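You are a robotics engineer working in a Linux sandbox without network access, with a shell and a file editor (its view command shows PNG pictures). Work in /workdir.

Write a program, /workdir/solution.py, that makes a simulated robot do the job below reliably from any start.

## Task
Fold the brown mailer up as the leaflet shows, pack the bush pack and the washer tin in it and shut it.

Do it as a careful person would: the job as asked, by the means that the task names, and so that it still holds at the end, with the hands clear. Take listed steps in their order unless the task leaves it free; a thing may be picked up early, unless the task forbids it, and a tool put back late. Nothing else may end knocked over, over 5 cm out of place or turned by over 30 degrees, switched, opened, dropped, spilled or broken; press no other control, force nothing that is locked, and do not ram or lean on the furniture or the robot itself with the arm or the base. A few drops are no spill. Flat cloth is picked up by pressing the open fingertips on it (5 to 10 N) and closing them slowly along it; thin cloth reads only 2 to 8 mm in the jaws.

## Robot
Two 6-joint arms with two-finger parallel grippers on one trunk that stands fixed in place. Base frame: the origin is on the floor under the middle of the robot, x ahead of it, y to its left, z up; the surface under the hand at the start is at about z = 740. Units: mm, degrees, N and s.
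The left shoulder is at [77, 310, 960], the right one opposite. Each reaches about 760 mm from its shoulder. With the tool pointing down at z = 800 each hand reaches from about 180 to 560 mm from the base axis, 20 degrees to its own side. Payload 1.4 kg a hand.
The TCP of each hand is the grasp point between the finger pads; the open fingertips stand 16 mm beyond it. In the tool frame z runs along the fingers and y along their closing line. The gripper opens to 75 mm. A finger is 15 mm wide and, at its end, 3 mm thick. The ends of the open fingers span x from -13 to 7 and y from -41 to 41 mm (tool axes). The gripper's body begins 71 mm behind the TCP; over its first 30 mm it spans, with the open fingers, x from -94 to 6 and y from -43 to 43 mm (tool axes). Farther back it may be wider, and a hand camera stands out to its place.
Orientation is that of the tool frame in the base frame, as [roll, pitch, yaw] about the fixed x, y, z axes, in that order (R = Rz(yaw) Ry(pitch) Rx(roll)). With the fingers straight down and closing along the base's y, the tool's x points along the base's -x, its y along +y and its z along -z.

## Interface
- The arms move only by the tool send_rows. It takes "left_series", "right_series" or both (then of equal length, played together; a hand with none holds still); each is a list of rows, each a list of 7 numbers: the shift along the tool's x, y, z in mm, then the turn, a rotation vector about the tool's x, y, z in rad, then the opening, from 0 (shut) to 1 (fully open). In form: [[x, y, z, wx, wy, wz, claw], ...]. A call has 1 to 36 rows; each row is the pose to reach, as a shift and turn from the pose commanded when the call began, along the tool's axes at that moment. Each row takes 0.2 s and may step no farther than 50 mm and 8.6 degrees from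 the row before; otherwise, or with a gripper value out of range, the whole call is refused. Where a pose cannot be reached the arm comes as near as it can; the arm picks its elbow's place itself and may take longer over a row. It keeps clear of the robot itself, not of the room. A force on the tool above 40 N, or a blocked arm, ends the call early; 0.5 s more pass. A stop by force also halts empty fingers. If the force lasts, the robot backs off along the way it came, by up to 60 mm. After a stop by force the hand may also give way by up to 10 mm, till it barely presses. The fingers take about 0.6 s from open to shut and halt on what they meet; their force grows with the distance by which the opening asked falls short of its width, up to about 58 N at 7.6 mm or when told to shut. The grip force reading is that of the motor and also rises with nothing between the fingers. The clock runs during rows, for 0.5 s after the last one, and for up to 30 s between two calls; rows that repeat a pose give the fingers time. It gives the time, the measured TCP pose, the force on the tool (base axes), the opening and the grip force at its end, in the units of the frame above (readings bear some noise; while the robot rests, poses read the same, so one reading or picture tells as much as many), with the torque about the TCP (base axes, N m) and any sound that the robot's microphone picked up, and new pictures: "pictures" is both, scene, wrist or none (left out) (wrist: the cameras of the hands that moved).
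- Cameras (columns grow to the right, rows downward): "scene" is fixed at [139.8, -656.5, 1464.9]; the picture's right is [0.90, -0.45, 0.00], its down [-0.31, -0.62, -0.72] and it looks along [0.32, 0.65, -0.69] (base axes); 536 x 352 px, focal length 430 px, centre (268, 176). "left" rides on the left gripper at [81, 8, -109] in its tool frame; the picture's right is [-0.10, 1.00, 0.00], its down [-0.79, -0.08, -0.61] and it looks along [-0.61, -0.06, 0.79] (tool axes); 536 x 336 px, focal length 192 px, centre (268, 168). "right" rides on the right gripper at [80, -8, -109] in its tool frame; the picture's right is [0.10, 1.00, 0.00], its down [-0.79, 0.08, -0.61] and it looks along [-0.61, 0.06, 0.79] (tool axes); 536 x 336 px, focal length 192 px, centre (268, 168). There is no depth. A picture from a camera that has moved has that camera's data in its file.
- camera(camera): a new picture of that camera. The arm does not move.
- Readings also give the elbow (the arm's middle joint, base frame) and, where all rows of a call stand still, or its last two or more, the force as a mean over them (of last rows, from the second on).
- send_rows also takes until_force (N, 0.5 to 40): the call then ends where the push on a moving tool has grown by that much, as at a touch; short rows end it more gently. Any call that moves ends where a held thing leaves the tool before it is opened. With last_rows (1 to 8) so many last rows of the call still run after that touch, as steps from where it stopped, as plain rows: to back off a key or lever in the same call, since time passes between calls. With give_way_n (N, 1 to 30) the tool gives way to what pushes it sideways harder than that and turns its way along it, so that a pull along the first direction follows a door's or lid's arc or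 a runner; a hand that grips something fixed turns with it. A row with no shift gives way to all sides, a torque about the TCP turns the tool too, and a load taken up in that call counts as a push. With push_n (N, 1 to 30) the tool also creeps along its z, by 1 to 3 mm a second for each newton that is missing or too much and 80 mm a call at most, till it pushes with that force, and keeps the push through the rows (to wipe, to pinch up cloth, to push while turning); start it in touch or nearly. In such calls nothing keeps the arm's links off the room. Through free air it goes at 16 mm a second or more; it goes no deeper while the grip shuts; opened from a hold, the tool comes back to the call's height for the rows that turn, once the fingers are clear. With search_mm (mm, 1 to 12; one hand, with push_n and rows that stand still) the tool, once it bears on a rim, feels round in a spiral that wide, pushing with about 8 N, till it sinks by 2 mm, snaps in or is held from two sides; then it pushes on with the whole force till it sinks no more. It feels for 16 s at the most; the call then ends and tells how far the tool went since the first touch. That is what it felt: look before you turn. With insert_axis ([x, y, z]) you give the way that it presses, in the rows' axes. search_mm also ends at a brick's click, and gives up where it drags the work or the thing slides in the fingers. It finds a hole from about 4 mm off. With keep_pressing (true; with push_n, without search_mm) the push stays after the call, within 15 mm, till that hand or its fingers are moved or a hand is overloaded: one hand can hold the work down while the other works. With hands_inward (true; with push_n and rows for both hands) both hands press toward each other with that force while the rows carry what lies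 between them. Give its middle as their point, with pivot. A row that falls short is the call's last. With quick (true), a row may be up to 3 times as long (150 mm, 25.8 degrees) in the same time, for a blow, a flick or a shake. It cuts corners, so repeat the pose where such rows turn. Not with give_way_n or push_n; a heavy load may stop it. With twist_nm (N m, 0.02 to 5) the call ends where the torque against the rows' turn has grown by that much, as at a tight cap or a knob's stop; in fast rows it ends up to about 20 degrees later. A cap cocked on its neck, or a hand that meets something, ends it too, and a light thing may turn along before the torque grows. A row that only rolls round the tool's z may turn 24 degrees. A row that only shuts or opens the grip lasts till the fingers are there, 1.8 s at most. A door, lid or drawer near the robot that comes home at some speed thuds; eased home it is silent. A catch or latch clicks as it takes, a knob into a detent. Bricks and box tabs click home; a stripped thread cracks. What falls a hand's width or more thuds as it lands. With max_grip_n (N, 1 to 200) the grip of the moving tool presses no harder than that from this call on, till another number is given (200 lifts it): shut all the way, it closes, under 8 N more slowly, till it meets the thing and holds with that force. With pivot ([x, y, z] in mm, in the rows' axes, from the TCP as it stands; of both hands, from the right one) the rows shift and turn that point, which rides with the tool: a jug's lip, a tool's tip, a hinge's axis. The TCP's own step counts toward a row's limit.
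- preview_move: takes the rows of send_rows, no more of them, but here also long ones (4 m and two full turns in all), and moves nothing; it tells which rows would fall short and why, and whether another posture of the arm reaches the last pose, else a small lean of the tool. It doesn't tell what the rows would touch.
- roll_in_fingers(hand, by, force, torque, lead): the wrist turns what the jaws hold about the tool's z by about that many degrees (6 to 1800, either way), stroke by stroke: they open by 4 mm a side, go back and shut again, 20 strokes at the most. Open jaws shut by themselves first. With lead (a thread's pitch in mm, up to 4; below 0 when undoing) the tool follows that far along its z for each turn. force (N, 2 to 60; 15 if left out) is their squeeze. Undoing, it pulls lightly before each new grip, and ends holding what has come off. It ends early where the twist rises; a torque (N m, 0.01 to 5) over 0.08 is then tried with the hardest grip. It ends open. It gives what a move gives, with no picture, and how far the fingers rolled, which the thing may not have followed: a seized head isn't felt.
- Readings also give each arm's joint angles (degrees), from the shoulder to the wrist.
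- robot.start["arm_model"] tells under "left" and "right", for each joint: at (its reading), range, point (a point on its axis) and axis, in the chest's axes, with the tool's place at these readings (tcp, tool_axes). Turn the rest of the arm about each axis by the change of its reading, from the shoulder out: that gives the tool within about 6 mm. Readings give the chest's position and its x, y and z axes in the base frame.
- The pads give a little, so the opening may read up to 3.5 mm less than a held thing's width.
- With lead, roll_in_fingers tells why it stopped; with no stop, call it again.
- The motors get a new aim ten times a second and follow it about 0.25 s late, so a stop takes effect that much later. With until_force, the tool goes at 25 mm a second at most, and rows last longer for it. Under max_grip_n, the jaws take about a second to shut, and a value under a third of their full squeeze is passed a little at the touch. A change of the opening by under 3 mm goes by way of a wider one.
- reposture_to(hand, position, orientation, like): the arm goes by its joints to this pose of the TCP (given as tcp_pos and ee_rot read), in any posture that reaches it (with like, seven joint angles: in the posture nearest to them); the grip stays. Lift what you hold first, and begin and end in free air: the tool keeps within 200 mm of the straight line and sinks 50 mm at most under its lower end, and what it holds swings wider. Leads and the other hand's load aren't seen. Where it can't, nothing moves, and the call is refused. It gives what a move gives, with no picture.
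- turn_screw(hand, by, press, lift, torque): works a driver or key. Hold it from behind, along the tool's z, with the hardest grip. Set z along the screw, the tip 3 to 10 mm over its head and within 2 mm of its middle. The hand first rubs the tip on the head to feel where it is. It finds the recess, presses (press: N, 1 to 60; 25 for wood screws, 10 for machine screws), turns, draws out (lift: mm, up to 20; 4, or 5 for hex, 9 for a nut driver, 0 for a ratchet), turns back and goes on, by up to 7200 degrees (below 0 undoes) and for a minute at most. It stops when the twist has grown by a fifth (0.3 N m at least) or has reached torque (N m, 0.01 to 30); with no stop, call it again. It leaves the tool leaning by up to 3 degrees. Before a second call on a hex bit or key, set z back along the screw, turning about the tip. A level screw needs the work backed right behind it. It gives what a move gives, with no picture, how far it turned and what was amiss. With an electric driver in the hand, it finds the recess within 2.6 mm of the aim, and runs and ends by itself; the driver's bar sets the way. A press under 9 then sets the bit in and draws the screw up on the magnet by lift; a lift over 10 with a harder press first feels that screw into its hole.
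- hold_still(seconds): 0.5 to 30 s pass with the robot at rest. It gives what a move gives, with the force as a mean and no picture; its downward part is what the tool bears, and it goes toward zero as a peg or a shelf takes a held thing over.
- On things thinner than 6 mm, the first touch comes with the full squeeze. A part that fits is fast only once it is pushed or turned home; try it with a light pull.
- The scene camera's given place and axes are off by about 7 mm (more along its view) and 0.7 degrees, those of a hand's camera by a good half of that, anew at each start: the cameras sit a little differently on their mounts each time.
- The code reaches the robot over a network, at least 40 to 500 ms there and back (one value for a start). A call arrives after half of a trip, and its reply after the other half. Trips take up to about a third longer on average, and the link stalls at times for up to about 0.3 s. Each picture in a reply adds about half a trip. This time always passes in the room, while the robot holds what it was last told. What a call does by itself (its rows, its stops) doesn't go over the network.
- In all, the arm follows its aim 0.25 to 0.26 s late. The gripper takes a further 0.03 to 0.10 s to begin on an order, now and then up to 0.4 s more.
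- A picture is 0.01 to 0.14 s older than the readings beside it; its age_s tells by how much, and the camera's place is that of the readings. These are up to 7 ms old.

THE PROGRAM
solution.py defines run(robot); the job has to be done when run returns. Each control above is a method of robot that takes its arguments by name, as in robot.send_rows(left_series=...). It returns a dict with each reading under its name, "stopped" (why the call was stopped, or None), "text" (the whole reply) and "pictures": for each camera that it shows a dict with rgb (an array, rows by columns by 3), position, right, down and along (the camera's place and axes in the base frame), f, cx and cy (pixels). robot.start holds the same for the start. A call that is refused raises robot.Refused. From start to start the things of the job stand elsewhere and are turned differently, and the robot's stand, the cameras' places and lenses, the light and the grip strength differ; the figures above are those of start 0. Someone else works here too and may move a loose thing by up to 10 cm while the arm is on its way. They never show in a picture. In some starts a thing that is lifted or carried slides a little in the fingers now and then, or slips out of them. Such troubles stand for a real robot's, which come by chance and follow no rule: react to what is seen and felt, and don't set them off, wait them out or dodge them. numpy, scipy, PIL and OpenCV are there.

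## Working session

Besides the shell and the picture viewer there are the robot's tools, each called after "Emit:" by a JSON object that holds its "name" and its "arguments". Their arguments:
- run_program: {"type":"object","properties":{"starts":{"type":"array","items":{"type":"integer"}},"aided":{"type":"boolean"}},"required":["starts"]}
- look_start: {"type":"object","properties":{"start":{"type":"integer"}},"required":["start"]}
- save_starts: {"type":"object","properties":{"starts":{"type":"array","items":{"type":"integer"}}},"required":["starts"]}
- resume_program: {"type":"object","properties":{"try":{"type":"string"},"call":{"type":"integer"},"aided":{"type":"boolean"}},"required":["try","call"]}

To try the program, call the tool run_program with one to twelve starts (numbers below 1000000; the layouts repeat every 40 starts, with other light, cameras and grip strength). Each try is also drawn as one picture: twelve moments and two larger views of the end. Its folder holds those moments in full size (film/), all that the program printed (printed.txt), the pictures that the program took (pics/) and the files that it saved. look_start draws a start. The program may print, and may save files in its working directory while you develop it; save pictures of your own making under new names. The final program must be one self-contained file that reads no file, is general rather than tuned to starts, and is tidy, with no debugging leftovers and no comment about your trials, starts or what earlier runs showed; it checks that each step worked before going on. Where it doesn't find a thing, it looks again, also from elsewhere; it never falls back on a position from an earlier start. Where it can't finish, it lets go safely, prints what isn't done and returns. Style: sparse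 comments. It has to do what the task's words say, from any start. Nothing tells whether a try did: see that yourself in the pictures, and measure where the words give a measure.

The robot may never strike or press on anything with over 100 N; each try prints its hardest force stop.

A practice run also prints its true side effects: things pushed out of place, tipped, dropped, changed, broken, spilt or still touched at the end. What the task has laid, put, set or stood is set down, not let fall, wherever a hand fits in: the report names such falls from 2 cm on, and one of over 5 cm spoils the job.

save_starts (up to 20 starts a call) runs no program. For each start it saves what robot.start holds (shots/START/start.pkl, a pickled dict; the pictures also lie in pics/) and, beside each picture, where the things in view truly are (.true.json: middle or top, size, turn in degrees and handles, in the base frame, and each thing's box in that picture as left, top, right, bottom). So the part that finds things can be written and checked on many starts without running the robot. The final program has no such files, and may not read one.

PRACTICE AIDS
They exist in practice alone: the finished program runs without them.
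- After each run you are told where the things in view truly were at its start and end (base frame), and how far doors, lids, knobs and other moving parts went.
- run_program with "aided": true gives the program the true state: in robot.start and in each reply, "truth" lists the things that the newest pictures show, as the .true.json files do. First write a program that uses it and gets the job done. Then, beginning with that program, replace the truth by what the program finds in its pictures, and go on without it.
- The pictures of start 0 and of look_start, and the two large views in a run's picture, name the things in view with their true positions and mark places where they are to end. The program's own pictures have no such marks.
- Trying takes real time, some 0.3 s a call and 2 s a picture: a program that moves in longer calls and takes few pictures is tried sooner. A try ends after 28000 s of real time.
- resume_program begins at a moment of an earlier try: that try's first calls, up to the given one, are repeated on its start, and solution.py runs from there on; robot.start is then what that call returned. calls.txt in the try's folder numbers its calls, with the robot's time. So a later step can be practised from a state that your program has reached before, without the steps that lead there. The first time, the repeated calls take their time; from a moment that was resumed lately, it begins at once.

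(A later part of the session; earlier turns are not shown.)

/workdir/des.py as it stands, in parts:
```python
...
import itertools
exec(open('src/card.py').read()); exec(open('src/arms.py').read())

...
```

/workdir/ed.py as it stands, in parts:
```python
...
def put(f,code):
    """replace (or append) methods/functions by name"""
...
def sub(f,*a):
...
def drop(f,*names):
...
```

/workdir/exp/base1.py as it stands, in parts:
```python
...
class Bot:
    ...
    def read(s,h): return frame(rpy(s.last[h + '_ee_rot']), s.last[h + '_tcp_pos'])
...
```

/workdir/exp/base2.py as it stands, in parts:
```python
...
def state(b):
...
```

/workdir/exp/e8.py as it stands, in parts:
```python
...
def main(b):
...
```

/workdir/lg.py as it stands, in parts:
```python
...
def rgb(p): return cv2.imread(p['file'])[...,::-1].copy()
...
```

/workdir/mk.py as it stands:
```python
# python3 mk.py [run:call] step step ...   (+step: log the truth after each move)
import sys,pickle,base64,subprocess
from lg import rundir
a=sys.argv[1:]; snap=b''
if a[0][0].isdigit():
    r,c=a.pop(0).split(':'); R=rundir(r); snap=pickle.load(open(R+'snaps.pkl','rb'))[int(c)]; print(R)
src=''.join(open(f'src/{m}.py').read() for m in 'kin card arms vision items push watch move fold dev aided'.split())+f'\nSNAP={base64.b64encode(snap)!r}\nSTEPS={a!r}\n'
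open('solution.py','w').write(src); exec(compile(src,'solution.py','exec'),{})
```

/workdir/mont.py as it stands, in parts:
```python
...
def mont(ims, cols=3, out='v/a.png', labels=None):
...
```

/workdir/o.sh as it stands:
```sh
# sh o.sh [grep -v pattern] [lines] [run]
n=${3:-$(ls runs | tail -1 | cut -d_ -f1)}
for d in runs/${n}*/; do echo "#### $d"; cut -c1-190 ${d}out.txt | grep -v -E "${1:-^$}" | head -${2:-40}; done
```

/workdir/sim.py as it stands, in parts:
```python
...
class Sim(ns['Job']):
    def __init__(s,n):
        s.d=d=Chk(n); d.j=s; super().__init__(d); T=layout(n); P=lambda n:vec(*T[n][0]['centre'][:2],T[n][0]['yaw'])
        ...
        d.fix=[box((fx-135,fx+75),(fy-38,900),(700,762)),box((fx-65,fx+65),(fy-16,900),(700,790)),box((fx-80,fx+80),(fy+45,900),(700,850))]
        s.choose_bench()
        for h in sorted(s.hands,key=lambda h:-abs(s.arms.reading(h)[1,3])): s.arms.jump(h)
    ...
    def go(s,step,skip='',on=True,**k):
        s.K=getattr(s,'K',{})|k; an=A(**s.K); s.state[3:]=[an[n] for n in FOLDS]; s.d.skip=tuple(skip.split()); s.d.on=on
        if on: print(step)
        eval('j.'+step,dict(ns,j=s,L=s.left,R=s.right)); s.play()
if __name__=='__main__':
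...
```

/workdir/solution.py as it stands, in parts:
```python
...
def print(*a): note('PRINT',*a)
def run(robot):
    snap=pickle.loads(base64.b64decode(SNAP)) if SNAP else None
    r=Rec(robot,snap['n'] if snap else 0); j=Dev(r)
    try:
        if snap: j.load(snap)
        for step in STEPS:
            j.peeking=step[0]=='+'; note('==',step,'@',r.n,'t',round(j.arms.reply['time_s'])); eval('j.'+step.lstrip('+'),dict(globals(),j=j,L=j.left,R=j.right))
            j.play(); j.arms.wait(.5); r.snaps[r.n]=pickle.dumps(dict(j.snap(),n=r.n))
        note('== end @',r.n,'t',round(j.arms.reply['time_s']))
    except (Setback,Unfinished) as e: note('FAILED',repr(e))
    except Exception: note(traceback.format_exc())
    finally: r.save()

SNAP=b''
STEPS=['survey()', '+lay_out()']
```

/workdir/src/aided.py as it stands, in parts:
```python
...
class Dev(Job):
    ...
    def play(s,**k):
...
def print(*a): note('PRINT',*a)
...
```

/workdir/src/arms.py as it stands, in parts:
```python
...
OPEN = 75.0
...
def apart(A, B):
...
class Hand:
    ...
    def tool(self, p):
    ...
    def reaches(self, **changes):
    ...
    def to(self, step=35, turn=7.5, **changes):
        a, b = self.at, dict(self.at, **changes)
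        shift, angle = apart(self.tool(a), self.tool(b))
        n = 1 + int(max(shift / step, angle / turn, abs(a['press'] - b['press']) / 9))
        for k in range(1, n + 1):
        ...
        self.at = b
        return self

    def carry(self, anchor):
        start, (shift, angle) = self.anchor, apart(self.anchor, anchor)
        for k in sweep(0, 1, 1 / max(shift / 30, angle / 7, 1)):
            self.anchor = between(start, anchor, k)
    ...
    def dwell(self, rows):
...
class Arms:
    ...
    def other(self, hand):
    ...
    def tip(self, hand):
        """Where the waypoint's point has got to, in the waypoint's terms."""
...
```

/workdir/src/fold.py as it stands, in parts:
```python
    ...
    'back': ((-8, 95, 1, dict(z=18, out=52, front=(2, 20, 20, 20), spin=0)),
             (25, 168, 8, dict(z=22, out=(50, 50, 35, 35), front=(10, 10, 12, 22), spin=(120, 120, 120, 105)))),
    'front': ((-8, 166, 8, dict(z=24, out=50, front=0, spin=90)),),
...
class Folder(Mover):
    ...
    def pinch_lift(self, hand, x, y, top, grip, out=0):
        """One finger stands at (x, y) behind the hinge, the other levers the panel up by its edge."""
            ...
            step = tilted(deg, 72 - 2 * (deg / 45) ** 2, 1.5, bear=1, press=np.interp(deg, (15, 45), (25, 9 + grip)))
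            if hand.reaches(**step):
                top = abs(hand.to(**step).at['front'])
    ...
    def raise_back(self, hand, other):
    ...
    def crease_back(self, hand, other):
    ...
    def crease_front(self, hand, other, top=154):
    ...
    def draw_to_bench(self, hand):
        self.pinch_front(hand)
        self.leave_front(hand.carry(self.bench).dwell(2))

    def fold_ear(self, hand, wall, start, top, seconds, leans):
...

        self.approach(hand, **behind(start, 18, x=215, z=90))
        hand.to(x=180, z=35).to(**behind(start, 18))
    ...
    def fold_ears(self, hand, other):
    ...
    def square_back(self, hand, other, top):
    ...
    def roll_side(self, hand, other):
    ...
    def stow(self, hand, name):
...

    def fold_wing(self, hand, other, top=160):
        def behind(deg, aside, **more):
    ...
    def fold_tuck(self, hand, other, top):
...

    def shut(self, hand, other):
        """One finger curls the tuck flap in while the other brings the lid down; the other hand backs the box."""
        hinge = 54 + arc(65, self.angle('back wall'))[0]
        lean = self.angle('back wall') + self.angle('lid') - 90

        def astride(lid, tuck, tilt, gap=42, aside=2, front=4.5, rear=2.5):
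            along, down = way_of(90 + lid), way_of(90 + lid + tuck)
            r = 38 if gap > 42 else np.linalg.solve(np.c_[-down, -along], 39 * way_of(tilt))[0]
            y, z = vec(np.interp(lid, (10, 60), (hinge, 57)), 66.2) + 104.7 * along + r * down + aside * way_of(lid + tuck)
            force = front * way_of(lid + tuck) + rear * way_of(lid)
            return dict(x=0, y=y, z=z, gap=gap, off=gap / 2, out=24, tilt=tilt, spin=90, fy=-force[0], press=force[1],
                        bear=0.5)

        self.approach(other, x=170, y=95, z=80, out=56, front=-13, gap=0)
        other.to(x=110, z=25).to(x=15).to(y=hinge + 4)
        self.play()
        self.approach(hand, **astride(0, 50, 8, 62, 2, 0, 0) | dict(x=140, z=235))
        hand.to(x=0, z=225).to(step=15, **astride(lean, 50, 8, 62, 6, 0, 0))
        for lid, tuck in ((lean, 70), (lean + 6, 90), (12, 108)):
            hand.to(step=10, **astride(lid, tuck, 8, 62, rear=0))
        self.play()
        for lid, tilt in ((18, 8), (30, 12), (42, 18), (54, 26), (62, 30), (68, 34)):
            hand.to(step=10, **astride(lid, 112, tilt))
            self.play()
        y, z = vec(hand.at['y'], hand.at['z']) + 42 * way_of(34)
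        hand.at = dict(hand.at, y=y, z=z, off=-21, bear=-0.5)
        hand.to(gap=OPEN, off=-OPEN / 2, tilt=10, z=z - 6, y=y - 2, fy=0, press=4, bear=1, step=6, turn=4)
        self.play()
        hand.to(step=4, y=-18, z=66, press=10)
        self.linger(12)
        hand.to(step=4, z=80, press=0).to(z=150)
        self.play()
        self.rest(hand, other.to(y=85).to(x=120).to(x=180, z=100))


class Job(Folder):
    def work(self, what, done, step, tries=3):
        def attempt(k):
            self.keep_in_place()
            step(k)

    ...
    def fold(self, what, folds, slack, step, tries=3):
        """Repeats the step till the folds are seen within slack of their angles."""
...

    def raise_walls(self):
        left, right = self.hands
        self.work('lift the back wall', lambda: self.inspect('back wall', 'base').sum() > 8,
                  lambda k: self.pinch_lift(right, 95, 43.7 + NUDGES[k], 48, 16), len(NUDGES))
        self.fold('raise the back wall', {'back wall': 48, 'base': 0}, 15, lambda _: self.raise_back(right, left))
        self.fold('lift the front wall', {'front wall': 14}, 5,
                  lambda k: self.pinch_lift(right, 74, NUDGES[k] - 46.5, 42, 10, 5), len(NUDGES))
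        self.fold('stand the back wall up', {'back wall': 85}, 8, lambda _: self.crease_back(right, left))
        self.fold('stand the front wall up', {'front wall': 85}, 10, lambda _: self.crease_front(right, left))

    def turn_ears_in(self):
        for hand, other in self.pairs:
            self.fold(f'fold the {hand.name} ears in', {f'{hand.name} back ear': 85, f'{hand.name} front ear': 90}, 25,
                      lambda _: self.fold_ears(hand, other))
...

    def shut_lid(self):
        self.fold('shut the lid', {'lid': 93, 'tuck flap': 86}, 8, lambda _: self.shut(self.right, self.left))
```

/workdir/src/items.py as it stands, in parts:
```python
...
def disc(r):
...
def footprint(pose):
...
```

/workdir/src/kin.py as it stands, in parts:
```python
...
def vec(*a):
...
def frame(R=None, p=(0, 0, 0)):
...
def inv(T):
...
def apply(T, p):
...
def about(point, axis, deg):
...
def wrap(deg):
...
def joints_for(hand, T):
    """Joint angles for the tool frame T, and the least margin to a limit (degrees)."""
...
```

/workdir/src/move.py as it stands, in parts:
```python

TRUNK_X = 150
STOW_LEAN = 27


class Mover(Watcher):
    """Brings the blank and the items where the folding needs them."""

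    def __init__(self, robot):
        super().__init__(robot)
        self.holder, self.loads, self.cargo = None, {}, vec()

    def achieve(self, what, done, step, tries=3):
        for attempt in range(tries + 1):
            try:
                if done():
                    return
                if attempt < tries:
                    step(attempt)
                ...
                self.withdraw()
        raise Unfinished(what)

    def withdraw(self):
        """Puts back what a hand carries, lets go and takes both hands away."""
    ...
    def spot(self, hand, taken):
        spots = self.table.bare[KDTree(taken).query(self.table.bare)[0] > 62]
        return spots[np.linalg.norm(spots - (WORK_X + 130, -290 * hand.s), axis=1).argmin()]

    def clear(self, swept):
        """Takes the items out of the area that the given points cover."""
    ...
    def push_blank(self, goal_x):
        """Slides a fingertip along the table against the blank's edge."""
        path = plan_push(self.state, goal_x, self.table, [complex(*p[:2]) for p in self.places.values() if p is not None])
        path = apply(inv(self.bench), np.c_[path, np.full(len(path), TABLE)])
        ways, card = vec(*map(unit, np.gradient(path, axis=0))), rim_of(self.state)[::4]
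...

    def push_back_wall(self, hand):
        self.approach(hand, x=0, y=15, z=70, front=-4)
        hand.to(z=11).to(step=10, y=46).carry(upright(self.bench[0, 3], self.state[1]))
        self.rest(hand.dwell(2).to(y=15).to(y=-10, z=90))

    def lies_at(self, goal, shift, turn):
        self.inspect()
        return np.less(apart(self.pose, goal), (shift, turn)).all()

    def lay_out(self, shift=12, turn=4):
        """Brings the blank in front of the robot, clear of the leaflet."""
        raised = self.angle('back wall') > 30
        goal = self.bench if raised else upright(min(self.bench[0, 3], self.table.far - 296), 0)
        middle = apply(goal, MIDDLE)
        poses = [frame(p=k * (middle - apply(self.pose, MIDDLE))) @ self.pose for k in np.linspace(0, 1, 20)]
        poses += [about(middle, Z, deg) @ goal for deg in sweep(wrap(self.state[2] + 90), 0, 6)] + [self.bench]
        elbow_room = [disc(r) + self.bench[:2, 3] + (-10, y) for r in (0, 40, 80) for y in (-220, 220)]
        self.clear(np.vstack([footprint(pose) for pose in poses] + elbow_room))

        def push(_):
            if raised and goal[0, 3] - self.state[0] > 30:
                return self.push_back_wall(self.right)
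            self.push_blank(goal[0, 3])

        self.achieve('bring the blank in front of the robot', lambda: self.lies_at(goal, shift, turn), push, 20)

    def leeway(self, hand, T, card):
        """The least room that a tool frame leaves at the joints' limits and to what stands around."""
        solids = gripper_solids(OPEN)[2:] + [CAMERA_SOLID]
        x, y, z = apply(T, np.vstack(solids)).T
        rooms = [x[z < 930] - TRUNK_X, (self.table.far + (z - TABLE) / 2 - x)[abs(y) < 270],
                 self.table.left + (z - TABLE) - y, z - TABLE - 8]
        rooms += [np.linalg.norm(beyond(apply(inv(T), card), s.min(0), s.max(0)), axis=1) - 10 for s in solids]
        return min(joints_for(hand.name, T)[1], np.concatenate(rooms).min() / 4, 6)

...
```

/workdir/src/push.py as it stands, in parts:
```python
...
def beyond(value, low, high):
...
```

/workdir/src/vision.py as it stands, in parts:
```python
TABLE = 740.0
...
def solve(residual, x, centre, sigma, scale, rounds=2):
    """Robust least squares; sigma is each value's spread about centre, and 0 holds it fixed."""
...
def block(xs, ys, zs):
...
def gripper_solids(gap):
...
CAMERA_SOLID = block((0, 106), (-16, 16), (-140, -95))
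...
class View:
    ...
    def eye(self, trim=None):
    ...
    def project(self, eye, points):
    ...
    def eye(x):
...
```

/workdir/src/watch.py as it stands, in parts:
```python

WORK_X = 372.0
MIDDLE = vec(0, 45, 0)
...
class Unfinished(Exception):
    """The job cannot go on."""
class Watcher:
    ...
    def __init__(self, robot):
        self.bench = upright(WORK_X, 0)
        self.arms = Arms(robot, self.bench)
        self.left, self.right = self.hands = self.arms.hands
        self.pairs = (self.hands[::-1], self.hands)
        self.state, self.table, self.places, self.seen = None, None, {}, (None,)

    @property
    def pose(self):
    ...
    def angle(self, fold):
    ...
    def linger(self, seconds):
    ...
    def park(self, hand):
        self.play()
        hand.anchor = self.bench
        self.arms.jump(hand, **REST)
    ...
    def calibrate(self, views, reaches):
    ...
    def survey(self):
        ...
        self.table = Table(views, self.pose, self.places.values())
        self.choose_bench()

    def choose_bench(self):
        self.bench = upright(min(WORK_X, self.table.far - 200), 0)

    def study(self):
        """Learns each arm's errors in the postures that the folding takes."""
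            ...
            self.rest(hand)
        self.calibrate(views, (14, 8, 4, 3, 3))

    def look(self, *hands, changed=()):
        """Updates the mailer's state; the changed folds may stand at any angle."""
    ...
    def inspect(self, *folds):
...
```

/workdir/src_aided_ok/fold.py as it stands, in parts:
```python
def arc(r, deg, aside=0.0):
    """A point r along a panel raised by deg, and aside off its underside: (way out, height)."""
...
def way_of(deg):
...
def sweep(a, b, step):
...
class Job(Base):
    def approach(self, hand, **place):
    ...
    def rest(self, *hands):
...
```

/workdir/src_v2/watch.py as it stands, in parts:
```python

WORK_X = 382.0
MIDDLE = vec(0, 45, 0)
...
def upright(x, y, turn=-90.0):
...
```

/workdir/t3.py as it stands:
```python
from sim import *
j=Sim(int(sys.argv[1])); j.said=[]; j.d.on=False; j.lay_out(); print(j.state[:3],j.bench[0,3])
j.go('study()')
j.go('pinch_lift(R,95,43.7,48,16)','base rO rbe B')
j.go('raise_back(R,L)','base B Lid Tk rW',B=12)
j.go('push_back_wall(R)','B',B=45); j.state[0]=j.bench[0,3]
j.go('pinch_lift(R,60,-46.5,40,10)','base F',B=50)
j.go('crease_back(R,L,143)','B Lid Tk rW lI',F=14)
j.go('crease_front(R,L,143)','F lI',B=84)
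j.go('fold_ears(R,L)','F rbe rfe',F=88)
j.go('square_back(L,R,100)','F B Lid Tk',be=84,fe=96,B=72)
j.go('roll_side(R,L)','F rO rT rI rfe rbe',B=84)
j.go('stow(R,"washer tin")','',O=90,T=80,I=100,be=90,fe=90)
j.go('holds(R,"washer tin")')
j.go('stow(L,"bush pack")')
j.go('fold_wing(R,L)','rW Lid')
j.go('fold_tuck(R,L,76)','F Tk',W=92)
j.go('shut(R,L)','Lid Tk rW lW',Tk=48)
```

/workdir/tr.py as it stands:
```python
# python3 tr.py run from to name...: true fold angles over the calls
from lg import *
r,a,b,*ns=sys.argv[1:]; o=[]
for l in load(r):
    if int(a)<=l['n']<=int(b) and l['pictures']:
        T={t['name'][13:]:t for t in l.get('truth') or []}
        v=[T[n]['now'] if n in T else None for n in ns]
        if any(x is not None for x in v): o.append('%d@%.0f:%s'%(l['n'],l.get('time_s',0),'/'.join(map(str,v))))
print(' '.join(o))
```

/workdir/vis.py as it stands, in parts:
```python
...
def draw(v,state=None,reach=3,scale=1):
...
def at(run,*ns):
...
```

View /workdir/v/b.png

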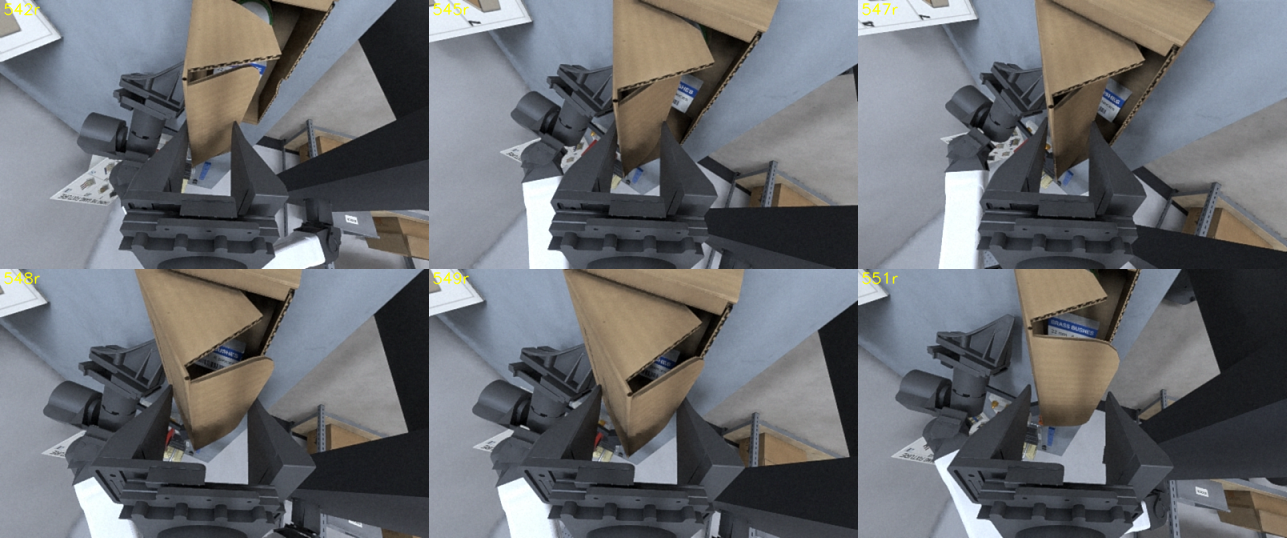

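View /workdir/v/a.png

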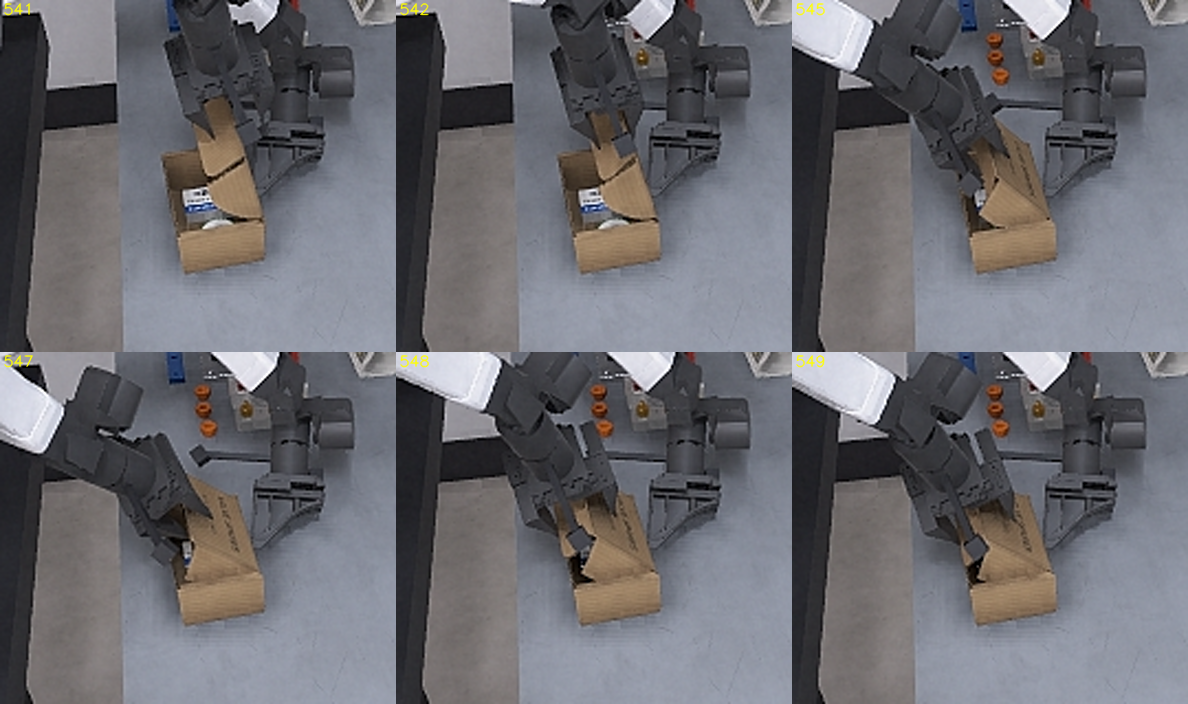

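```bash
cd /workdir && cat > t.py <<'E'
from ed import *
put('src/fold.py','''
    def shut(self, hand, other):
        """One finger curls the tuck flap in while the other brings the lid down; the other hand backs the box."""
        hinge = 54 + arc(65, self.angle('back wall'))[0]
        lean, curl = self.angle('back wall') + self.angle('lid') - 90, self.angle('tuck flap')
        start, lag = max(12, lean + 8), np.zeros(2)

        def astride(lid, tuck, gap=42, aside=2, front=4.5, rear=2.5):
            tilt = np.interp(lid, (18, 30, 42, 68), (8, 12, 18, 34))
            along, down = way_of(90 + lid), way_of(90 + lid + tuck)
            r = 38 if gap > 42 else np.linalg.solve(np.c_[-down, -along], 39 * way_of(tilt))[0]
            y, z = (np.interp(lid, (0, 25), (hinge, 54.5)), 66.2) + lag + (
                104.7 * along + r * down + aside * way_of(lid + tuck))
            force = front * way_of(lid + tuck) + rear * way_of(lid)
            return dict(x=0, y=y, z=z, gap=gap, off=gap / 2, out=24, tilt=tilt, spin=90, fy=-force[0], press=force[1],
                        bear=0.5)

        self.approach(other, x=170, y=95, z=80, out=56, front=-13, gap=0)
        other.to(x=110, z=25).to(x=15).to(y=hinge + 5)
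        self.play()
        self.approach(hand, **astride(lean, curl, 62, 2, 0, 0) | dict(x=140, z=235))
        hand.to(x=0, z=225).to(step=15, **astride(lean, curl, 62, 6, 0, 0))
        for tuck in sweep(curl, 108, 20):
            hand.to(step=10, **astride(np.interp(tuck, (70, 108), (lean, start)), tuck, 62, rear=0))
        for lid in (*sweep(start, 68, 9), 68):
            hand.to(step=10, **astride(lid, 112))
            self.play()
            lag = np.clip(0.3 * lag + 0.7 * ((hand.at['y'], hand.at['z']) - self.arms.tip(hand)[1:]), (-28, -18), 5)
        y, z = vec(hand.at['y'], hand.at['z']) + 42 * way_of(34)
        hand.at = dict(hand.at, y=y, z=z, off=-21, bear=-0.5)
        hand.to(gap=OPEN, off=-OPEN / 2, tilt=10, z=z - 9, y=y - 3, fy=-1, press=4, bear=1, step=6, turn=4)
        self.play()
        hand.to(step=4, y=-18, z=66, fy=0, press=12)
        self.linger(12)
        hand.to(step=4, z=80, press=0).to(z=150)
        self.play()
        self.rest(hand, other.to(y=85).to(x=120).to(x=180, z=100))

    def keep_in_place(self):
        if self.angle('front wall') < 65:
            self.lay_out(20, 6)
        elif self.angle('lid') < 12:
            self.achieve('bring the box back', lambda: self.lies_at(self.bench, 16, 6),
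                         lambda _: self.draw_to_bench(self.left if self.state[1] > 0 else self.right))
''')
sub('src/fold.py','other, top=160','other, top=163')
E
python3 t.py; python3 mk.py 57s28:532 '+shut_lid()'
```

```text
runs/057_start28/
```

Emit:
{"name": "resume_program", "arguments": {"try": "057_start28", "call": 532, "aided": true}}

```text
start 28: the program ran to its end; ended at 1102 s after 48 calls; force stops 0; side effects: none; picture: runs/058_start28/film.png
truly, at the start (base frame, mm): brown mailer middle [506.0, -272.0, 741.0], turned 146.0 degrees; bush pack middle [582.0, 97.0, 750.0], turned 75.0 degrees; brown mailer inside top [504.0, -275.0, 743.0], turned 146.0 degrees; washer tin middle [596.0, -527.0, 749.0], turned 149.0 degrees; sealing sleeve middle [423.0, 360.0, 749.0], turned -90.0 degrees; sealing sleeve middle [419.0, 420.0, 749.0], turned -90.0 degrees; blanking slide middle [491.0, 465.0, 799.0], turned -90.0 degrees; sealing sleeve middle [423.0, 480.0, 749.0], turned -90.0 degrees; test nipple middle [492.0, 380.0, 766.0], turned -90.0 degrees; blanking slide middle [539.0, 465.0, 799.0], turned -90.0 degrees; test nipple middle [540.0, 380.0, 766.0], turned -90.0 degrees; nipple holder middle [540.0, 380.0, 750.0], turned -90.0 degrees; brown mailer tuck flap middle [366.0, -482.0, 741.0], turned to -0.0 degrees (shut 90.0, open 0.0); slide holder middle [540.0, 465.0, 755.0], turned -90.0 degrees; brown mailer right lid wing middle [327.0, -359.0, 741.0], turned to 0.0 degrees (shut 90.0, open 0.0); blanking slide middle [587.0, 465.0, 799.0], turned -90.0 degrees
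truly, at the end (base frame, mm): sealing sleeve middle [423.0, 360.0, 749.0], turned -90.0 degrees; sealing sleeve middle [419.0, 420.0, 749.0], turned -90.0 degrees; test nipple middle [492.0, 380.0, 766.0], turned -90.0 degrees; brown mailer left wall top middle [381.0, 86.0, 807.0], turned to 79.9 degrees (shut 90.0, open 0.0); blanking slide middle [491.0, 465.0, 799.0], turned -90.0 degrees; brown mailer right wall top middle [403.0, -83.0, 807.0], turned to 79.9 degrees (shut 90.0, open 0.0); test nipple middle [540.0, 380.0, 766.0], turned -90.0 degrees; brown mailer left outer wall middle [381.0, 90.0, 774.0], turned to 89.7 degrees (shut 90.0, open 0.0); sealing sleeve middle [423.0, 480.0, 749.0], turned -90.0 degrees; brown mailer left inner wall middle [382.0, 83.0, 776.0], turned to 99.4 degrees (shut 90.0, open 0.0); nipple holder middle [540.0, 380.0, 750.0], turned -90.0 degrees; blanking slide middle [539.0, 465.0, 799.0], turned -90.0 degrees; brown mailer right outer wall middle [404.0, -86.0, 774.0], turned to 89.7 degrees (shut 90.0, open 0.0); brown mailer right inner wall middle [403.0, -79.0, 776.0], turned to 99.4 degrees (shut 90.0, open 0.0); test nipple middle [588.0, 380.0, 766.0], turned -90.0 degrees; slide holder middle [540.0, 465.0, 755.0], turned -90.0 degrees
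truly, parts that move: brown mailer tuck flap turns from 90 (shut) to 0 (open) degrees: -0 at the start, -0 to 118.9 on the way, 78.7 at the end; brown mailer right lid wing turns from 90 (shut) to 0 (open) degrees: 0 at the start, 0 to 152.9 on the way, 90.3 at the end; brown mailer left lid wing turns from 90 (shut) to 0 (open) degrees: 0 at the start, 0 to 151.4 on the way, 89.8 at the end; brown mailer left inner wall turns from 90 (shut) to 0 (open) degrees: 0.4 at the start, 0.4 to 112.4 on the way, 99.4 at the end; brown mailer right inner wall turns from 90 (shut) to 0 (open) degrees: 0 at the start, 0 to 113.1 on the way, 99.4 at the end; brown mailer left wall top turns from 90 (shut) to 0 (open) degrees: -0.4 at the start, -0.4 to 98.1 on the way, 79.9 at the end; brown mailer right wall top turns from 90 (shut) to 0 (open) degrees: 0.2 at the start, 0.2 to 98.6 on the way, 79.9 at the end; brown mailer left front ear turns from 90 (shut) to 0 (open) degrees: 96 at the start, 89.5 to 96 on the way, 89.5 at the end
```

```bash
cd /workdir && sh o.sh 'zzz' 120
```

```text
#### runs/058_start28/
== +shut_lid() @ 532 t 1005
-- shut the lid
535 look 0.93 (397.0 1.0 -0.0 y-86.0 t0) F90 B83 Tk83 rfe90 rbe90 rO90 rT80 rI100 rW90 lfe90 lbe90 lO90 lT80 lI100 lW90 | err [-2,-6,0] Tk=50 rW=97
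539 look 0.93 (397.0 1.0 -0.0 y-86.0 t0) Tk48 | err [-3,-5,0] rW=97
  540 (397.0 0.9 -0.1 y-86.0 t0)  | l e[0,-1,-2] F[0,6,-4] op0
  541 (397.0 1.0 -0.0 y-86.0 t0) B90 Lid14 Tk119 | r e[2,4,-2] F[-2,4,4] op42
  542 (396.9 1.0 -0.0 y-86.0 t0) Lid19 | r e[2,8,-1] F[-1,4,4] op42
  543 (396.9 1.0 -0.0 y-86.0 t0) Lid27 | r e[1,11,1] F[-3,4,4] op42
  ! 544 stopped in row 2 (right hand): the held thing left the tool; the commanded pose is now the measured one
  545 (396.9 1.0 0.0 y-86.0 t0) Lid40 Tk113 | r e[2,8,1] F[1,1,3] op42
  546 (397.0 1.1 0.0 y-86.0 t0) Lid49 | r e[2,6,1] F[-2,1,3] op42
  547 (397.4 1.2 0.0 y-86.0 t0) Lid57 Tk111 | r e[2,5,2] F[0,-2,4] op42
  548 (400.9 2.1 0.1 y-85.9 t0) Lid64 | r e[1,6,5] F[0,-1,4] op42
  549 (401.1 2.1 0.0 y-85.9 t0) Tk108 | r e[1,6,5] F[1,-1,4] op42
  550 (392.1 -0.9 0.0 y-88.8 t0) Lid78 Tk100 | r e[2,-2,-2] F[2,-2,2] op75
  551 (390.9 -1.9 0.0 y-89.2 t0) Lid91 Tk88 | r e[7,-8,-5] F[3,-3,20] op75
  553 (391.1 -1.8 0.0 y-89.2 t0)  | r e[0,0,-2] F[-1,0,-3] op75
559 look 0.89  | err [385,1,-90] Lid=85 rW=97
563 look 0.91  | err [387,0,-89] Lid=83 rW=97
  564  | l e[1,0,-3] F[-1,8,-3] op0
  566  | r e[2,1,-1] F[0,-1,-4] op42
  567  | r e[4,1,-3] F[0,-1,-2] op42
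  568  | r e[1,5,0] F[-1,0,-3] op42
  569  | r e[3,6,1] F[-2,2,-2] op42
  570  | r e[7,-12,-8] F[3,-3,1] op75
  571 B83 Lid100 Tk79 | r e[14,-11,-7] F[3,-4,22] op74
  573  | r e[1,0,-2] F[0,0,-1] op75
579 look 0.94  | err [387,4,-83] Lid=92 rW=97
== end @ 580 t 1102
```

```bash
cd /workdir && python3 tr.py 58 550 580 'back wall' lid 'tuck flap' 'front wall'; cat > t.py <<'E'
from vis import *
ims=[]
for ns in ((558,559),(578,579)):
    vs,b,a=at(58,*ns); print(b[:8],a[:8])
    for v in vs:
        u=v.project(v.eye(),vec(*a[:2],775)).astype(int); im=np.pad(draw(v,a),((99,99),(99,99),(0,0))); im0=np.pad(v.rgb.astype('u1'),((99,99),(99,99),(0,0)))
        ims+=[cv2.resize(i[u[1]+39:u[1]+159,u[0]+29:u[0]+169],None,fx=2.3,fy=2.3,interpolation=cv2.INTER_CUBIC) for i in (im0,im)]
mont(ims,4)
E
python3 t.py
```

```text
550@1032:91.2/77.9/99.9/89.7 551@1034:91.2/91.4/88.3/89.1 553@1048:91.1/91.4/88.1/89.1 562@1059:91.1/91.4/None/89.1 563@1059:91.1/91.4/None/89.1 564@1062:None/91.4/None/89.1 565@1070:None/93.1/86.4/91.2 566@1071:89.5/93.1/86.4/91.0 567@1072:89.5/93.1/86.4/91.0 568@1074:89.5/93.1/86.4/91.0 569@1075:89.5/93.0/86.4/91.0 570@1077:89.5/93.0/86.4/91.0 571@1079:82.6/99.9/78.8/91.0 573@1093:82.4/100.0/78.7/91.0
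[391.67   3.19 -85.91   0.    89.6   83.09  93.    86.  ] [384.99   0.67 -89.55   0.    89.5   90.94  84.68  88.66]
[386.72   0.22 -88.95   0.    88.04  91.88  93.    86.  ] [387.05   4.14 -82.54   0.    89.72  82.93  92.23  81.79]
```

View /workdir/v/a.png

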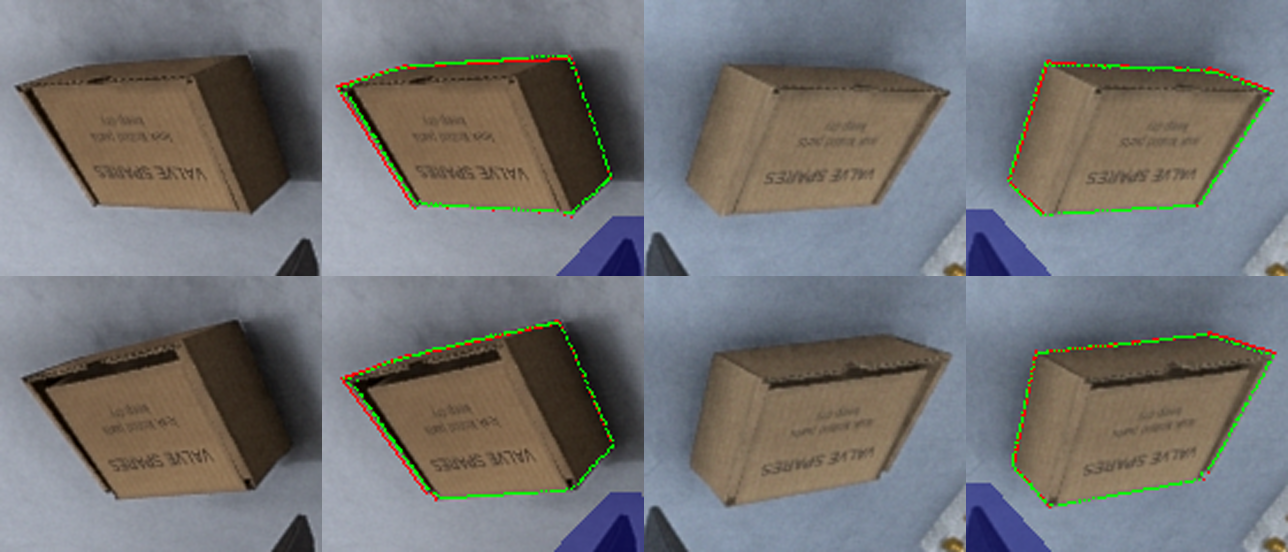

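```bash
cd /workdir && cat > t.py <<'E'
from ed import *
sub('src/fold.py','''

class Job(Folder):''','''
    def press_lid(self, hand):
        self.approach(hand, x=0, y=-25, z=150, out=15, spin=90, gap=0)
        hand.to(z=110).to(step=4, z=66, press=12)
        self.linger(15)
        self.rest(hand.to(step=4, z=80, press=0).to(z=150))

    def lid_is_down(self):
        self.look(*(hand.to(x=200, y=0, z=45, out=50) for hand in self.hands), changed=('lid',))
        self.rest(*self.hands)
        return self.angle('back wall') + self.angle('lid') > 175


class Job(Folder):''')
put('src/fold.py','''
    def shut_lid(self):
        self.fold('tuck the lid in', {'lid': 92, 'tuck flap': 88}, 24, lambda _: self.shut(self.right, self.left), 4)
        self.achieve('press the lid home', self.lid_is_down, lambda _: self.press_lid(self.right))

    def get_ready(self):
        self.achieve('find the blank', lambda: self.table is not None, lambda _: self.survey())
        self.lay_out()
        self.work('see the blank from close by', lambda: self.studied, lambda _: self.study())
''')
s=open('src/fold.py').read(); i=s.index('    def get_ready'); new=s[i:]; s=s[:i].rstrip()+'\n'
open('src/fold.py','w').write(s.replace('    def raise_walls',new.rstrip()+'\n\n    def raise_walls'))
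sub('src/watch.py',"        self.calibrate(views, (14, 8, 4, 3, 3))\n","        self.calibrate(views, (14, 8, 4, 3, 3))\n        self.studied = True\n",
"self.seen = None, None, {}, (None,)\n","self.seen = None, None, {}, (None,)\n        self.studied = False\n")
open('src/main.py','w').write('''

def run(robot):
    job = Job(robot)
    steps = {'lay the blank out': job.get_ready, 'raise the walls': job.raise_walls, 'turn the ears in': job.turn_ears_in,
             'lock the side walls': job.lock_sides, 'pack the items': job.pack, 'fold the flaps': job.prepare_lid,
             'shut the lid': job.shut_lid}
    for k, step in enumerate(steps.values()):
        try:
            step()
        except (Unfinished, Setback, robot.Refused) as why:
            job.withdraw()
            print(f'Stopped ({why}). Not done: {", ".join(list(steps)[k:])}.')
            return
    print('The mailer is folded, packed and shut.')
''')
sub('src/move.py',"raise Unfinished(what)","raise Unfinished(f'could not {what}')")
open('final.py','w').write('''src=''.join(open(f'src/{m}.py').read() for m in 'kin card arms vision items push watch move fold main'.split())
open('solution.py','w').write(src); exec(compile(src,'solution.py','exec'),{})
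''')
open('t3.py','w').write('''from sim import *
j=Sim(int(sys.argv[1])); j.said=[]; j.d.on=False; j.lay_out(); print(j.state[:3],j.bench[0,3]); j.inspect=lambda *f:vec(*map(j.angle,f))
j.go('study()')
j.go('pinch_lift(R,95,43.7,48,16)','base rO rbe B')
j.go('raise_back(R,L)','base B Lid Tk rW',B=12)
j.go('push_back_wall(R)','B',B=45); j.state[0]=j.bench[0,3]
j.go('pinch_lift(R,74,-46.5,42,10,5)','base F rO',B=50)
j.go('crease_back(R,L)','B Lid Tk rW lI',F=14)
j.go('crease_front(R,L)','F lI',B=86)
j.go('fold_ears(R,L)','F rbe rfe',F=88)
j.go('square_back(L,R,100)','F B Lid Tk',be=90,fe=96,B=72)
j.go('roll_side(R,L)','F rO rT rI rfe rbe',B=87)
j.go('stow(R,"washer tin")','',O=90,T=80,I=100,be=90,fe=90)
j.go('stow(L,"bush pack")')
j.go('fold_wing(R,L)','rW Lid')
j.go('fold_tuck(R,L,76)','F Tk',W=92)
j.go('shut(R,L)','Lid Tk rW lW',Tk=48)
j.go('lid_is_down()','',Tk=88,Lid=92,B=90)
j.go('press_lid(R)','Lid')
''')
E
python3 t.py; python3 final.py; python3 t3.py 1 | cut -c1-200
```

```text
bush 12 27 0; [259.   0. -90.] 355.0
study()
pinch_lift(R,95,43.7,48,16)
   pinch_lift 15 rows 17 r:motor/trunk -8@16
   pinch_lift 18 rows 5 r:motor/trunk -8@0
raise_back(R,L)
   hold 2 rows 8 l:plate/trunk 10@2
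   hold 2 rows 2 l:plate/trunk 10@0
   swing_lid 13 rows 33 r:plate/leaflet 9@14
   release 2 rows 22 l:plate/trunk 10@0
push_back_wall(R)
   push_back_wall 3 rows 26 r:fin+/Lid 0@8 | r:j5/Tk 1@8
pinch_lift(R,74,-46.5,42,10,5)
   pinch_lift 15 rows 15 r:j5/Lid 7@14
   pinch_lift 18 rows 5 r:j5/Lid 7@0
crease_back(R,L)
crease_front(R,L)
   crease_front 12 rows 36 r:plate/trunk -2@17
fold_ears(R,L)
   fold_ear 11 rows 26 r:[-5,17,128,25,40,-116] 2@21
   fold_ear 14 rows 11 r:plate/rW 10@10
square_back(L,R,100)
roll_side(R,L)
stow(R,"washer tin")
   stow 6 rows 10 r:cam/trunk 7@5
   stow 13 rows 10 r:fin-/rT 1@0 | r:rack-/rI 9@0
stow(L,"bush pack")
   stow 13 rows 10 l:fin+/lT 1@0 | l:rack+/lI 9@0
fold_wing(R,L)
   fold_wing 8 rows 11 l:fin+/Tk 0@8
fold_tuck(R,L,76)
   pinch_front 3 rows 13 l:rack+/lW 11@4
shut(R,L)
   shut 18 rows 7 l:j5/leaflet 0@0
   shut 35 rows 15 l:j5/leaflet 0@0
lid_is_down()
press_lid(R)
```

```bash
cd /workdir && cat > t.py <<'E'
from ed import *
sub('src/move.py','''TRUNK_X = 150
STOW_LEAN = 27
''','''TRUNK_X = 150
TRUNK_EDGE = block([TRUNK_X], range(-430, 431, 20), (845, 870, 893))
BODY_SOLIDS = gripper_solids(OPEN)[2:] + [CAMERA_SOLID]
STOW_LEAN = 27


def room(T, points):
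    """How far the gripper's body stays from the points."""
    return min(np.linalg.norm(beyond(apply(inv(T), points), s.min(0), s.max(0)), axis=1).min() for s in BODY_SOLIDS)
''')
put('src/move.py','''
    def leeway(self, hand, T, card):
        """The least room that a tool frame leaves at the joints' limits and to what stands around."""
        x, y, z = apply(T, np.vstack(BODY_SOLIDS)).T
        rooms = np.r_[x[z < 930] - TRUNK_X, (self.table.far + (z - TABLE) / 2 - x)[abs(y) < 270],
                      self.table.left + (z - TABLE) - y, z - TABLE - 8, room(T, card) - 10]
        return min(joints_for(hand.name, T)[1], rooms.min() / 4, 6)
''')
sub('src/fold.py',"if hand.reaches(**step):","if hand.reaches(**step) and room(hand.tool(hand.at | step), TRUNK_EDGE) > 8:")
sub('src/watch.py','WORK_X = 372.0','WORK_X = 382.0','self.table.far - 200','self.table.far - 180')
E
python3 t.py; python3 t3.py 1 | cut -c1-200 | grep -v "stow\|fold_\|pinch_front"; sed 's/j.state\[0\]=j.bench\[0,3\]/j.state[0]=390/' t3.py > t4.py; python3 t4.py 1 | grep leaflet
```

```text
bush 12 27 0; [259.   0. -90.] 375.0
study()
pinch_lift(R,95,43.7,48,16)
   pinch_lift 15 rows 15 r:motor/trunk 11@14
   pinch_lift 18 rows 5 r:motor/trunk 11@0
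raise_back(R,L)
   hold 2 rows 8 l:plate/trunk 10@2
   hold 2 rows 2 l:plate/trunk 10@0
   swing_lid 13 rows 33 r:plate/leaflet 9@14
   release 2 rows 22 l:plate/trunk 10@0
push_back_wall(R)
   push_back_wall 3 rows 26 r:fin+/Lid 0@6 | r:motor/Tk 0@7
pinch_lift(R,74,-46.5,42,10,5)
crease_back(R,L)
   swing_lid 13 rows 34 r:plate/leaflet 1@10
crease_front(R,L)
square_back(L,R,100)
   swing_lid 16 rows 21 l:plate/leaflet 7@7
roll_side(R,L)
shut(R,L)
   shut 16 rows 7 l:plate/leaflet 6@6 | l:[-1,75,39,87,37,-20] 0@6
   shut 18 rows 7 l:fin+/leaflet 0@2 | l:j5/leaflet 0@0
   shut 35 rows 15 l:j5/leaflet 0@5 | l:[-2,70,45,88,37,-22] 0@7
lid_is_down()
press_lid(R)
   swing_lid 13 rows 33 r:plate/leaflet 9@14
   swing_lid 13 rows 34 r:fin-/leaflet 0@10 | r:rack+/leaflet 0@9
   fold_ear 11 rows 10 r:j5/leaflet 3@9
   swing_lid 16 rows 21 l:fin+/leaflet 0@7 | l:rack+/leaflet 0@7
   shut 16 rows 8 l:fin+/leaflet 0@7 | l:plate/leaflet 0@6 | l:[-1,87,14,88,37,-20] -4@7
   shut 18 rows 7 l:fin+/leaflet 0@0 | l:j5/leaflet 0@6 | l:[1,86,20,87,36,-16] -1@0
   shut 35 rows 17 l:fin+/leaflet 0@0 | l:plate/leaflet 0@5 | l:[-1,78,32,87,37,-20] 0@7
```

```bash
cd /workdir && cat > t.py <<'E'
from ed import *
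drop('src/watch.py','choose_bench')
sub('src/watch.py','''        self.bench = upright(WORK_X, 0)
        self.arms = Arms(robot, self.bench)''','''        self.arms = Arms(robot, HOME)''','hand.anchor = self.bench','hand.anchor = HOME','        self.choose_bench()\n','','WORK_X = 382.0','HOME = upright(372, 0)')
sub('src/move.py','(WORK_X + 130, -290 * hand.s)','(502, -290 * hand.s)','inv(self.bench), np.c_','inv(HOME), np.c_',
"self.holder, self.loads, self.cargo = None, {}, vec()\n","""self.holder, self.loads, self.cargo = None, {}, vec()
        self.bench, self.slack = HOME, 0

    def choose_bench(self, behind, x=382):
        \"\"\"Where the mailer is to lie for steps that need so much room behind its middle.\"\"\"
        self.bench = upright(min(x, self.table.far - behind), 0)
        self.slack = np.clip(13 + self.table.far - behind - x, 13, 22)
""")
put('src/move.py','''
    def push_back_wall(self, hand):
        self.approach(hand, x=120, y=20, z=90, out=20, front=20, spin=90, gap=0)
        hand.to(x=0, z=40).to(z=9).to(step=10, y=50 + arc(10, self.angle('back wall'))[0])
        hand.carry(upright(self.bench[0, 3], self.state[1]), 12)
        self.rest(hand.dwell(2).to(y=15, z=40).to(x=120, y=-10, z=90))

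    def lies_in_place(self, shift):
        self.inspect()
        return np.less(apart(self.pose, self.bench), (shift, shift / 3)).all()

    def lay_out(self, shift):
        """Brings the blank in front of the robot, clear of the leaflet."""
        middle = apply(self.bench, MIDDLE)
        poses = [frame(p=k * (middle - apply(self.pose, MIDDLE))) @ self.pose for k in np.linspace(0, 1, 20)]
        poses += [about(middle, Z, deg) @ self.bench for deg in sweep(wrap(self.state[2] + 90), 0, 6)] + [HOME]
        elbow_room = [disc(r) + HOME[:2, 3] + (-10, y) for r in (0, 40, 80) for y in (-220, 220)]
        self.clear(np.vstack([footprint(pose) for pose in poses] + elbow_room))

        def push(_):
            if self.angle('back wall') > 30 and self.bench[0, 3] - self.state[0] > 12:
                return self.push_back_wall(self.right)
            self.push_blank(self.bench[0, 3])

        self.achieve('bring the blank in front of the robot', lambda: self.lies_in_place(shift), push, 20)
''')
sub('src/arms.py','def carry(self, anchor):','def carry(self, anchor, step=30):','shift / 30','shift / step')
sub('src/fold.py','self.lay_out(20, 6)','self.lay_out(self.slack)','self.lies_at(self.bench, 16, 6)','self.lies_in_place(self.slack)',
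'        self.lay_out()\n','        self.choose_bench(298)\n        self.lay_out(12)\n',
"        self.fold('lift the front wall'","        self.choose_bench(208)\n        self.fold('lift the front wall'",
"        self.fold('stand the front wall","        self.choose_bench(165)\n        self.fold('stand the front wall",
"    def turn_ears_in(self):\n","    def turn_ears_in(self):\n        self.choose_bench(208)\n",
"    def shut_lid(self):\n","    def shut_lid(self):\n        self.choose_bench(230, 350)\n","hand.carry(self.bench)","hand.carry(self.bench, 15)",
"spin=(120, 120, 120, 105)","spin=(114, 120, 120, 105)","x=215, z=90","x=200, z=90")
sub('sim.py','s.choose_bench()','s.choose_bench(298)','j.lay_out()','j.lay_out(12)')
sub('t3.py','j.lay_out()','j.lay_out(12); e=float(sys.argv[2]); j.state[0]+=e',"j.go('push_back_wall(R)','B',B=45); j.state[0]=j.bench[0,3]","""def cb(*a,go=None):
    j.choose_bench(*a)
    if go: j.go('push_back_wall(R)','B',B=go)
    j.state[0]=j.bench[0,3]+np.clip(e,-j.slack,j.slack)
cb(208,go=45)""","j.go('crease_front","cb(165,go=86); j.go('crease_front","j.go('fold_ears","cb(208); j.go('fold_ears","j.go('shut","cb(230,350); j.go('shut")
sub('sim.py',"        if on: print(step)\n","")
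E
python3 t.py; for a in "1 -13" "1 13" "28 22" "28 -22"; do python3 t3.py $a | cut -c1-200 | grep -v "stow 13\|fold_wing 8\|fold_ear 14\|pinch_front 3" > "/tmp/o$a" & done; wait; tail -n 50 /tmp/o1* /tmp/o28*; nproc
```

```text
==> /tmp/o1 -13 <==
bush 12 27 0; [244.   0. -90.] 257.0
   hold 2 rows 8 l:plate/trunk -1@2
   hold 2 rows 2 l:plate/trunk -1@0
   release 2 rows 22 l:plate/trunk -1@0
   push_back_wall 4 rows 36 r:fin-/Lid 0@14 | r:rack+/Lid 0@17
   pinch_lift 15 rows 15 r:j5/Lid 7@14
   pinch_lift 18 rows 5 r:j5/Lid 8@0
   push_back_wall 4 rows 35 r:fin+/Lid 0@12 | r:cam/rW 0@13
   roll_side 17 rows 5 r:cam/trunk 1@3
   stow 6 rows 10 r:cam/trunk -5@6
   stow 11 rows 17 r:cam/trunk 2@0
   stow 6 rows 8 l:cam/trunk 2@7
   stow 11 rows 17 l:cam/trunk 2@0
   fold_tuck 10 rows 35 r:[32,21,162,-85,62,-82] 3@34
   shut 18 rows 7 l:j5/leaflet 6@2

==> /tmp/o1 13 <==
bush 12 27 0; [270.   0. -90.] 257.0
   pinch_lift 15 rows 16 r:motor/trunk 10@15
   pinch_lift 18 rows 5 r:motor/trunk 10@0
   swing_lid 13 rows 34 r:plate/leaflet 0@14
   push_back_wall 4 rows 36 r:fin-/Lid 0@13 | r:rack+/Lid 1@15
   pinch_lift 15 rows 15 r:j5/Lid 7@14
   pinch_lift 18 rows 5 r:j5/Lid 7@0
   push_back_wall 4 rows 32 r:fin-/Lid 0@9 | r:rack+/Lid 0@10
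   stow 6 rows 10 r:cam/trunk 10@4
   shut 18 rows 7 l:j5/leaflet 0@1
   shut 35 rows 15 l:j5/leaflet 0@0

==> /tmp/o28 -22 <==
bush 12 27 -7; [360.   0. -90.] 382.0
   pinch_lift 15 rows 15 r:j5/Lid 7@14
   pinch_lift 18 rows 5 r:j5/Lid 7@0
   push_back_wall 4 rows 32 r:fin-/Lid 0@9 | r:rack+/Lid 0@10
   crease_front 12 rows 36 r:plate/trunk 3@17
   take 3 jump 8 r:[-21,66,31,58,101,21] 3@8

==> /tmp/o28 22 <==
bush 12 27 -7; [404.   0. -90.] 382.0
   swing_lid 13 rows 36 r:[10,93,14,35,49,34] -4@16
   push_back_wall 4 rows 32 r:j5/Tk 1@7
   take 3 jump 8 r:[-21,66,31,58,101,21] 3@8
   shut 16 rows 7 l:[-1,74,41,88,37,-20] 0@6
   shut 35 rows 15 l:[-2,69,47,87,37,-22] 0@7
2
```

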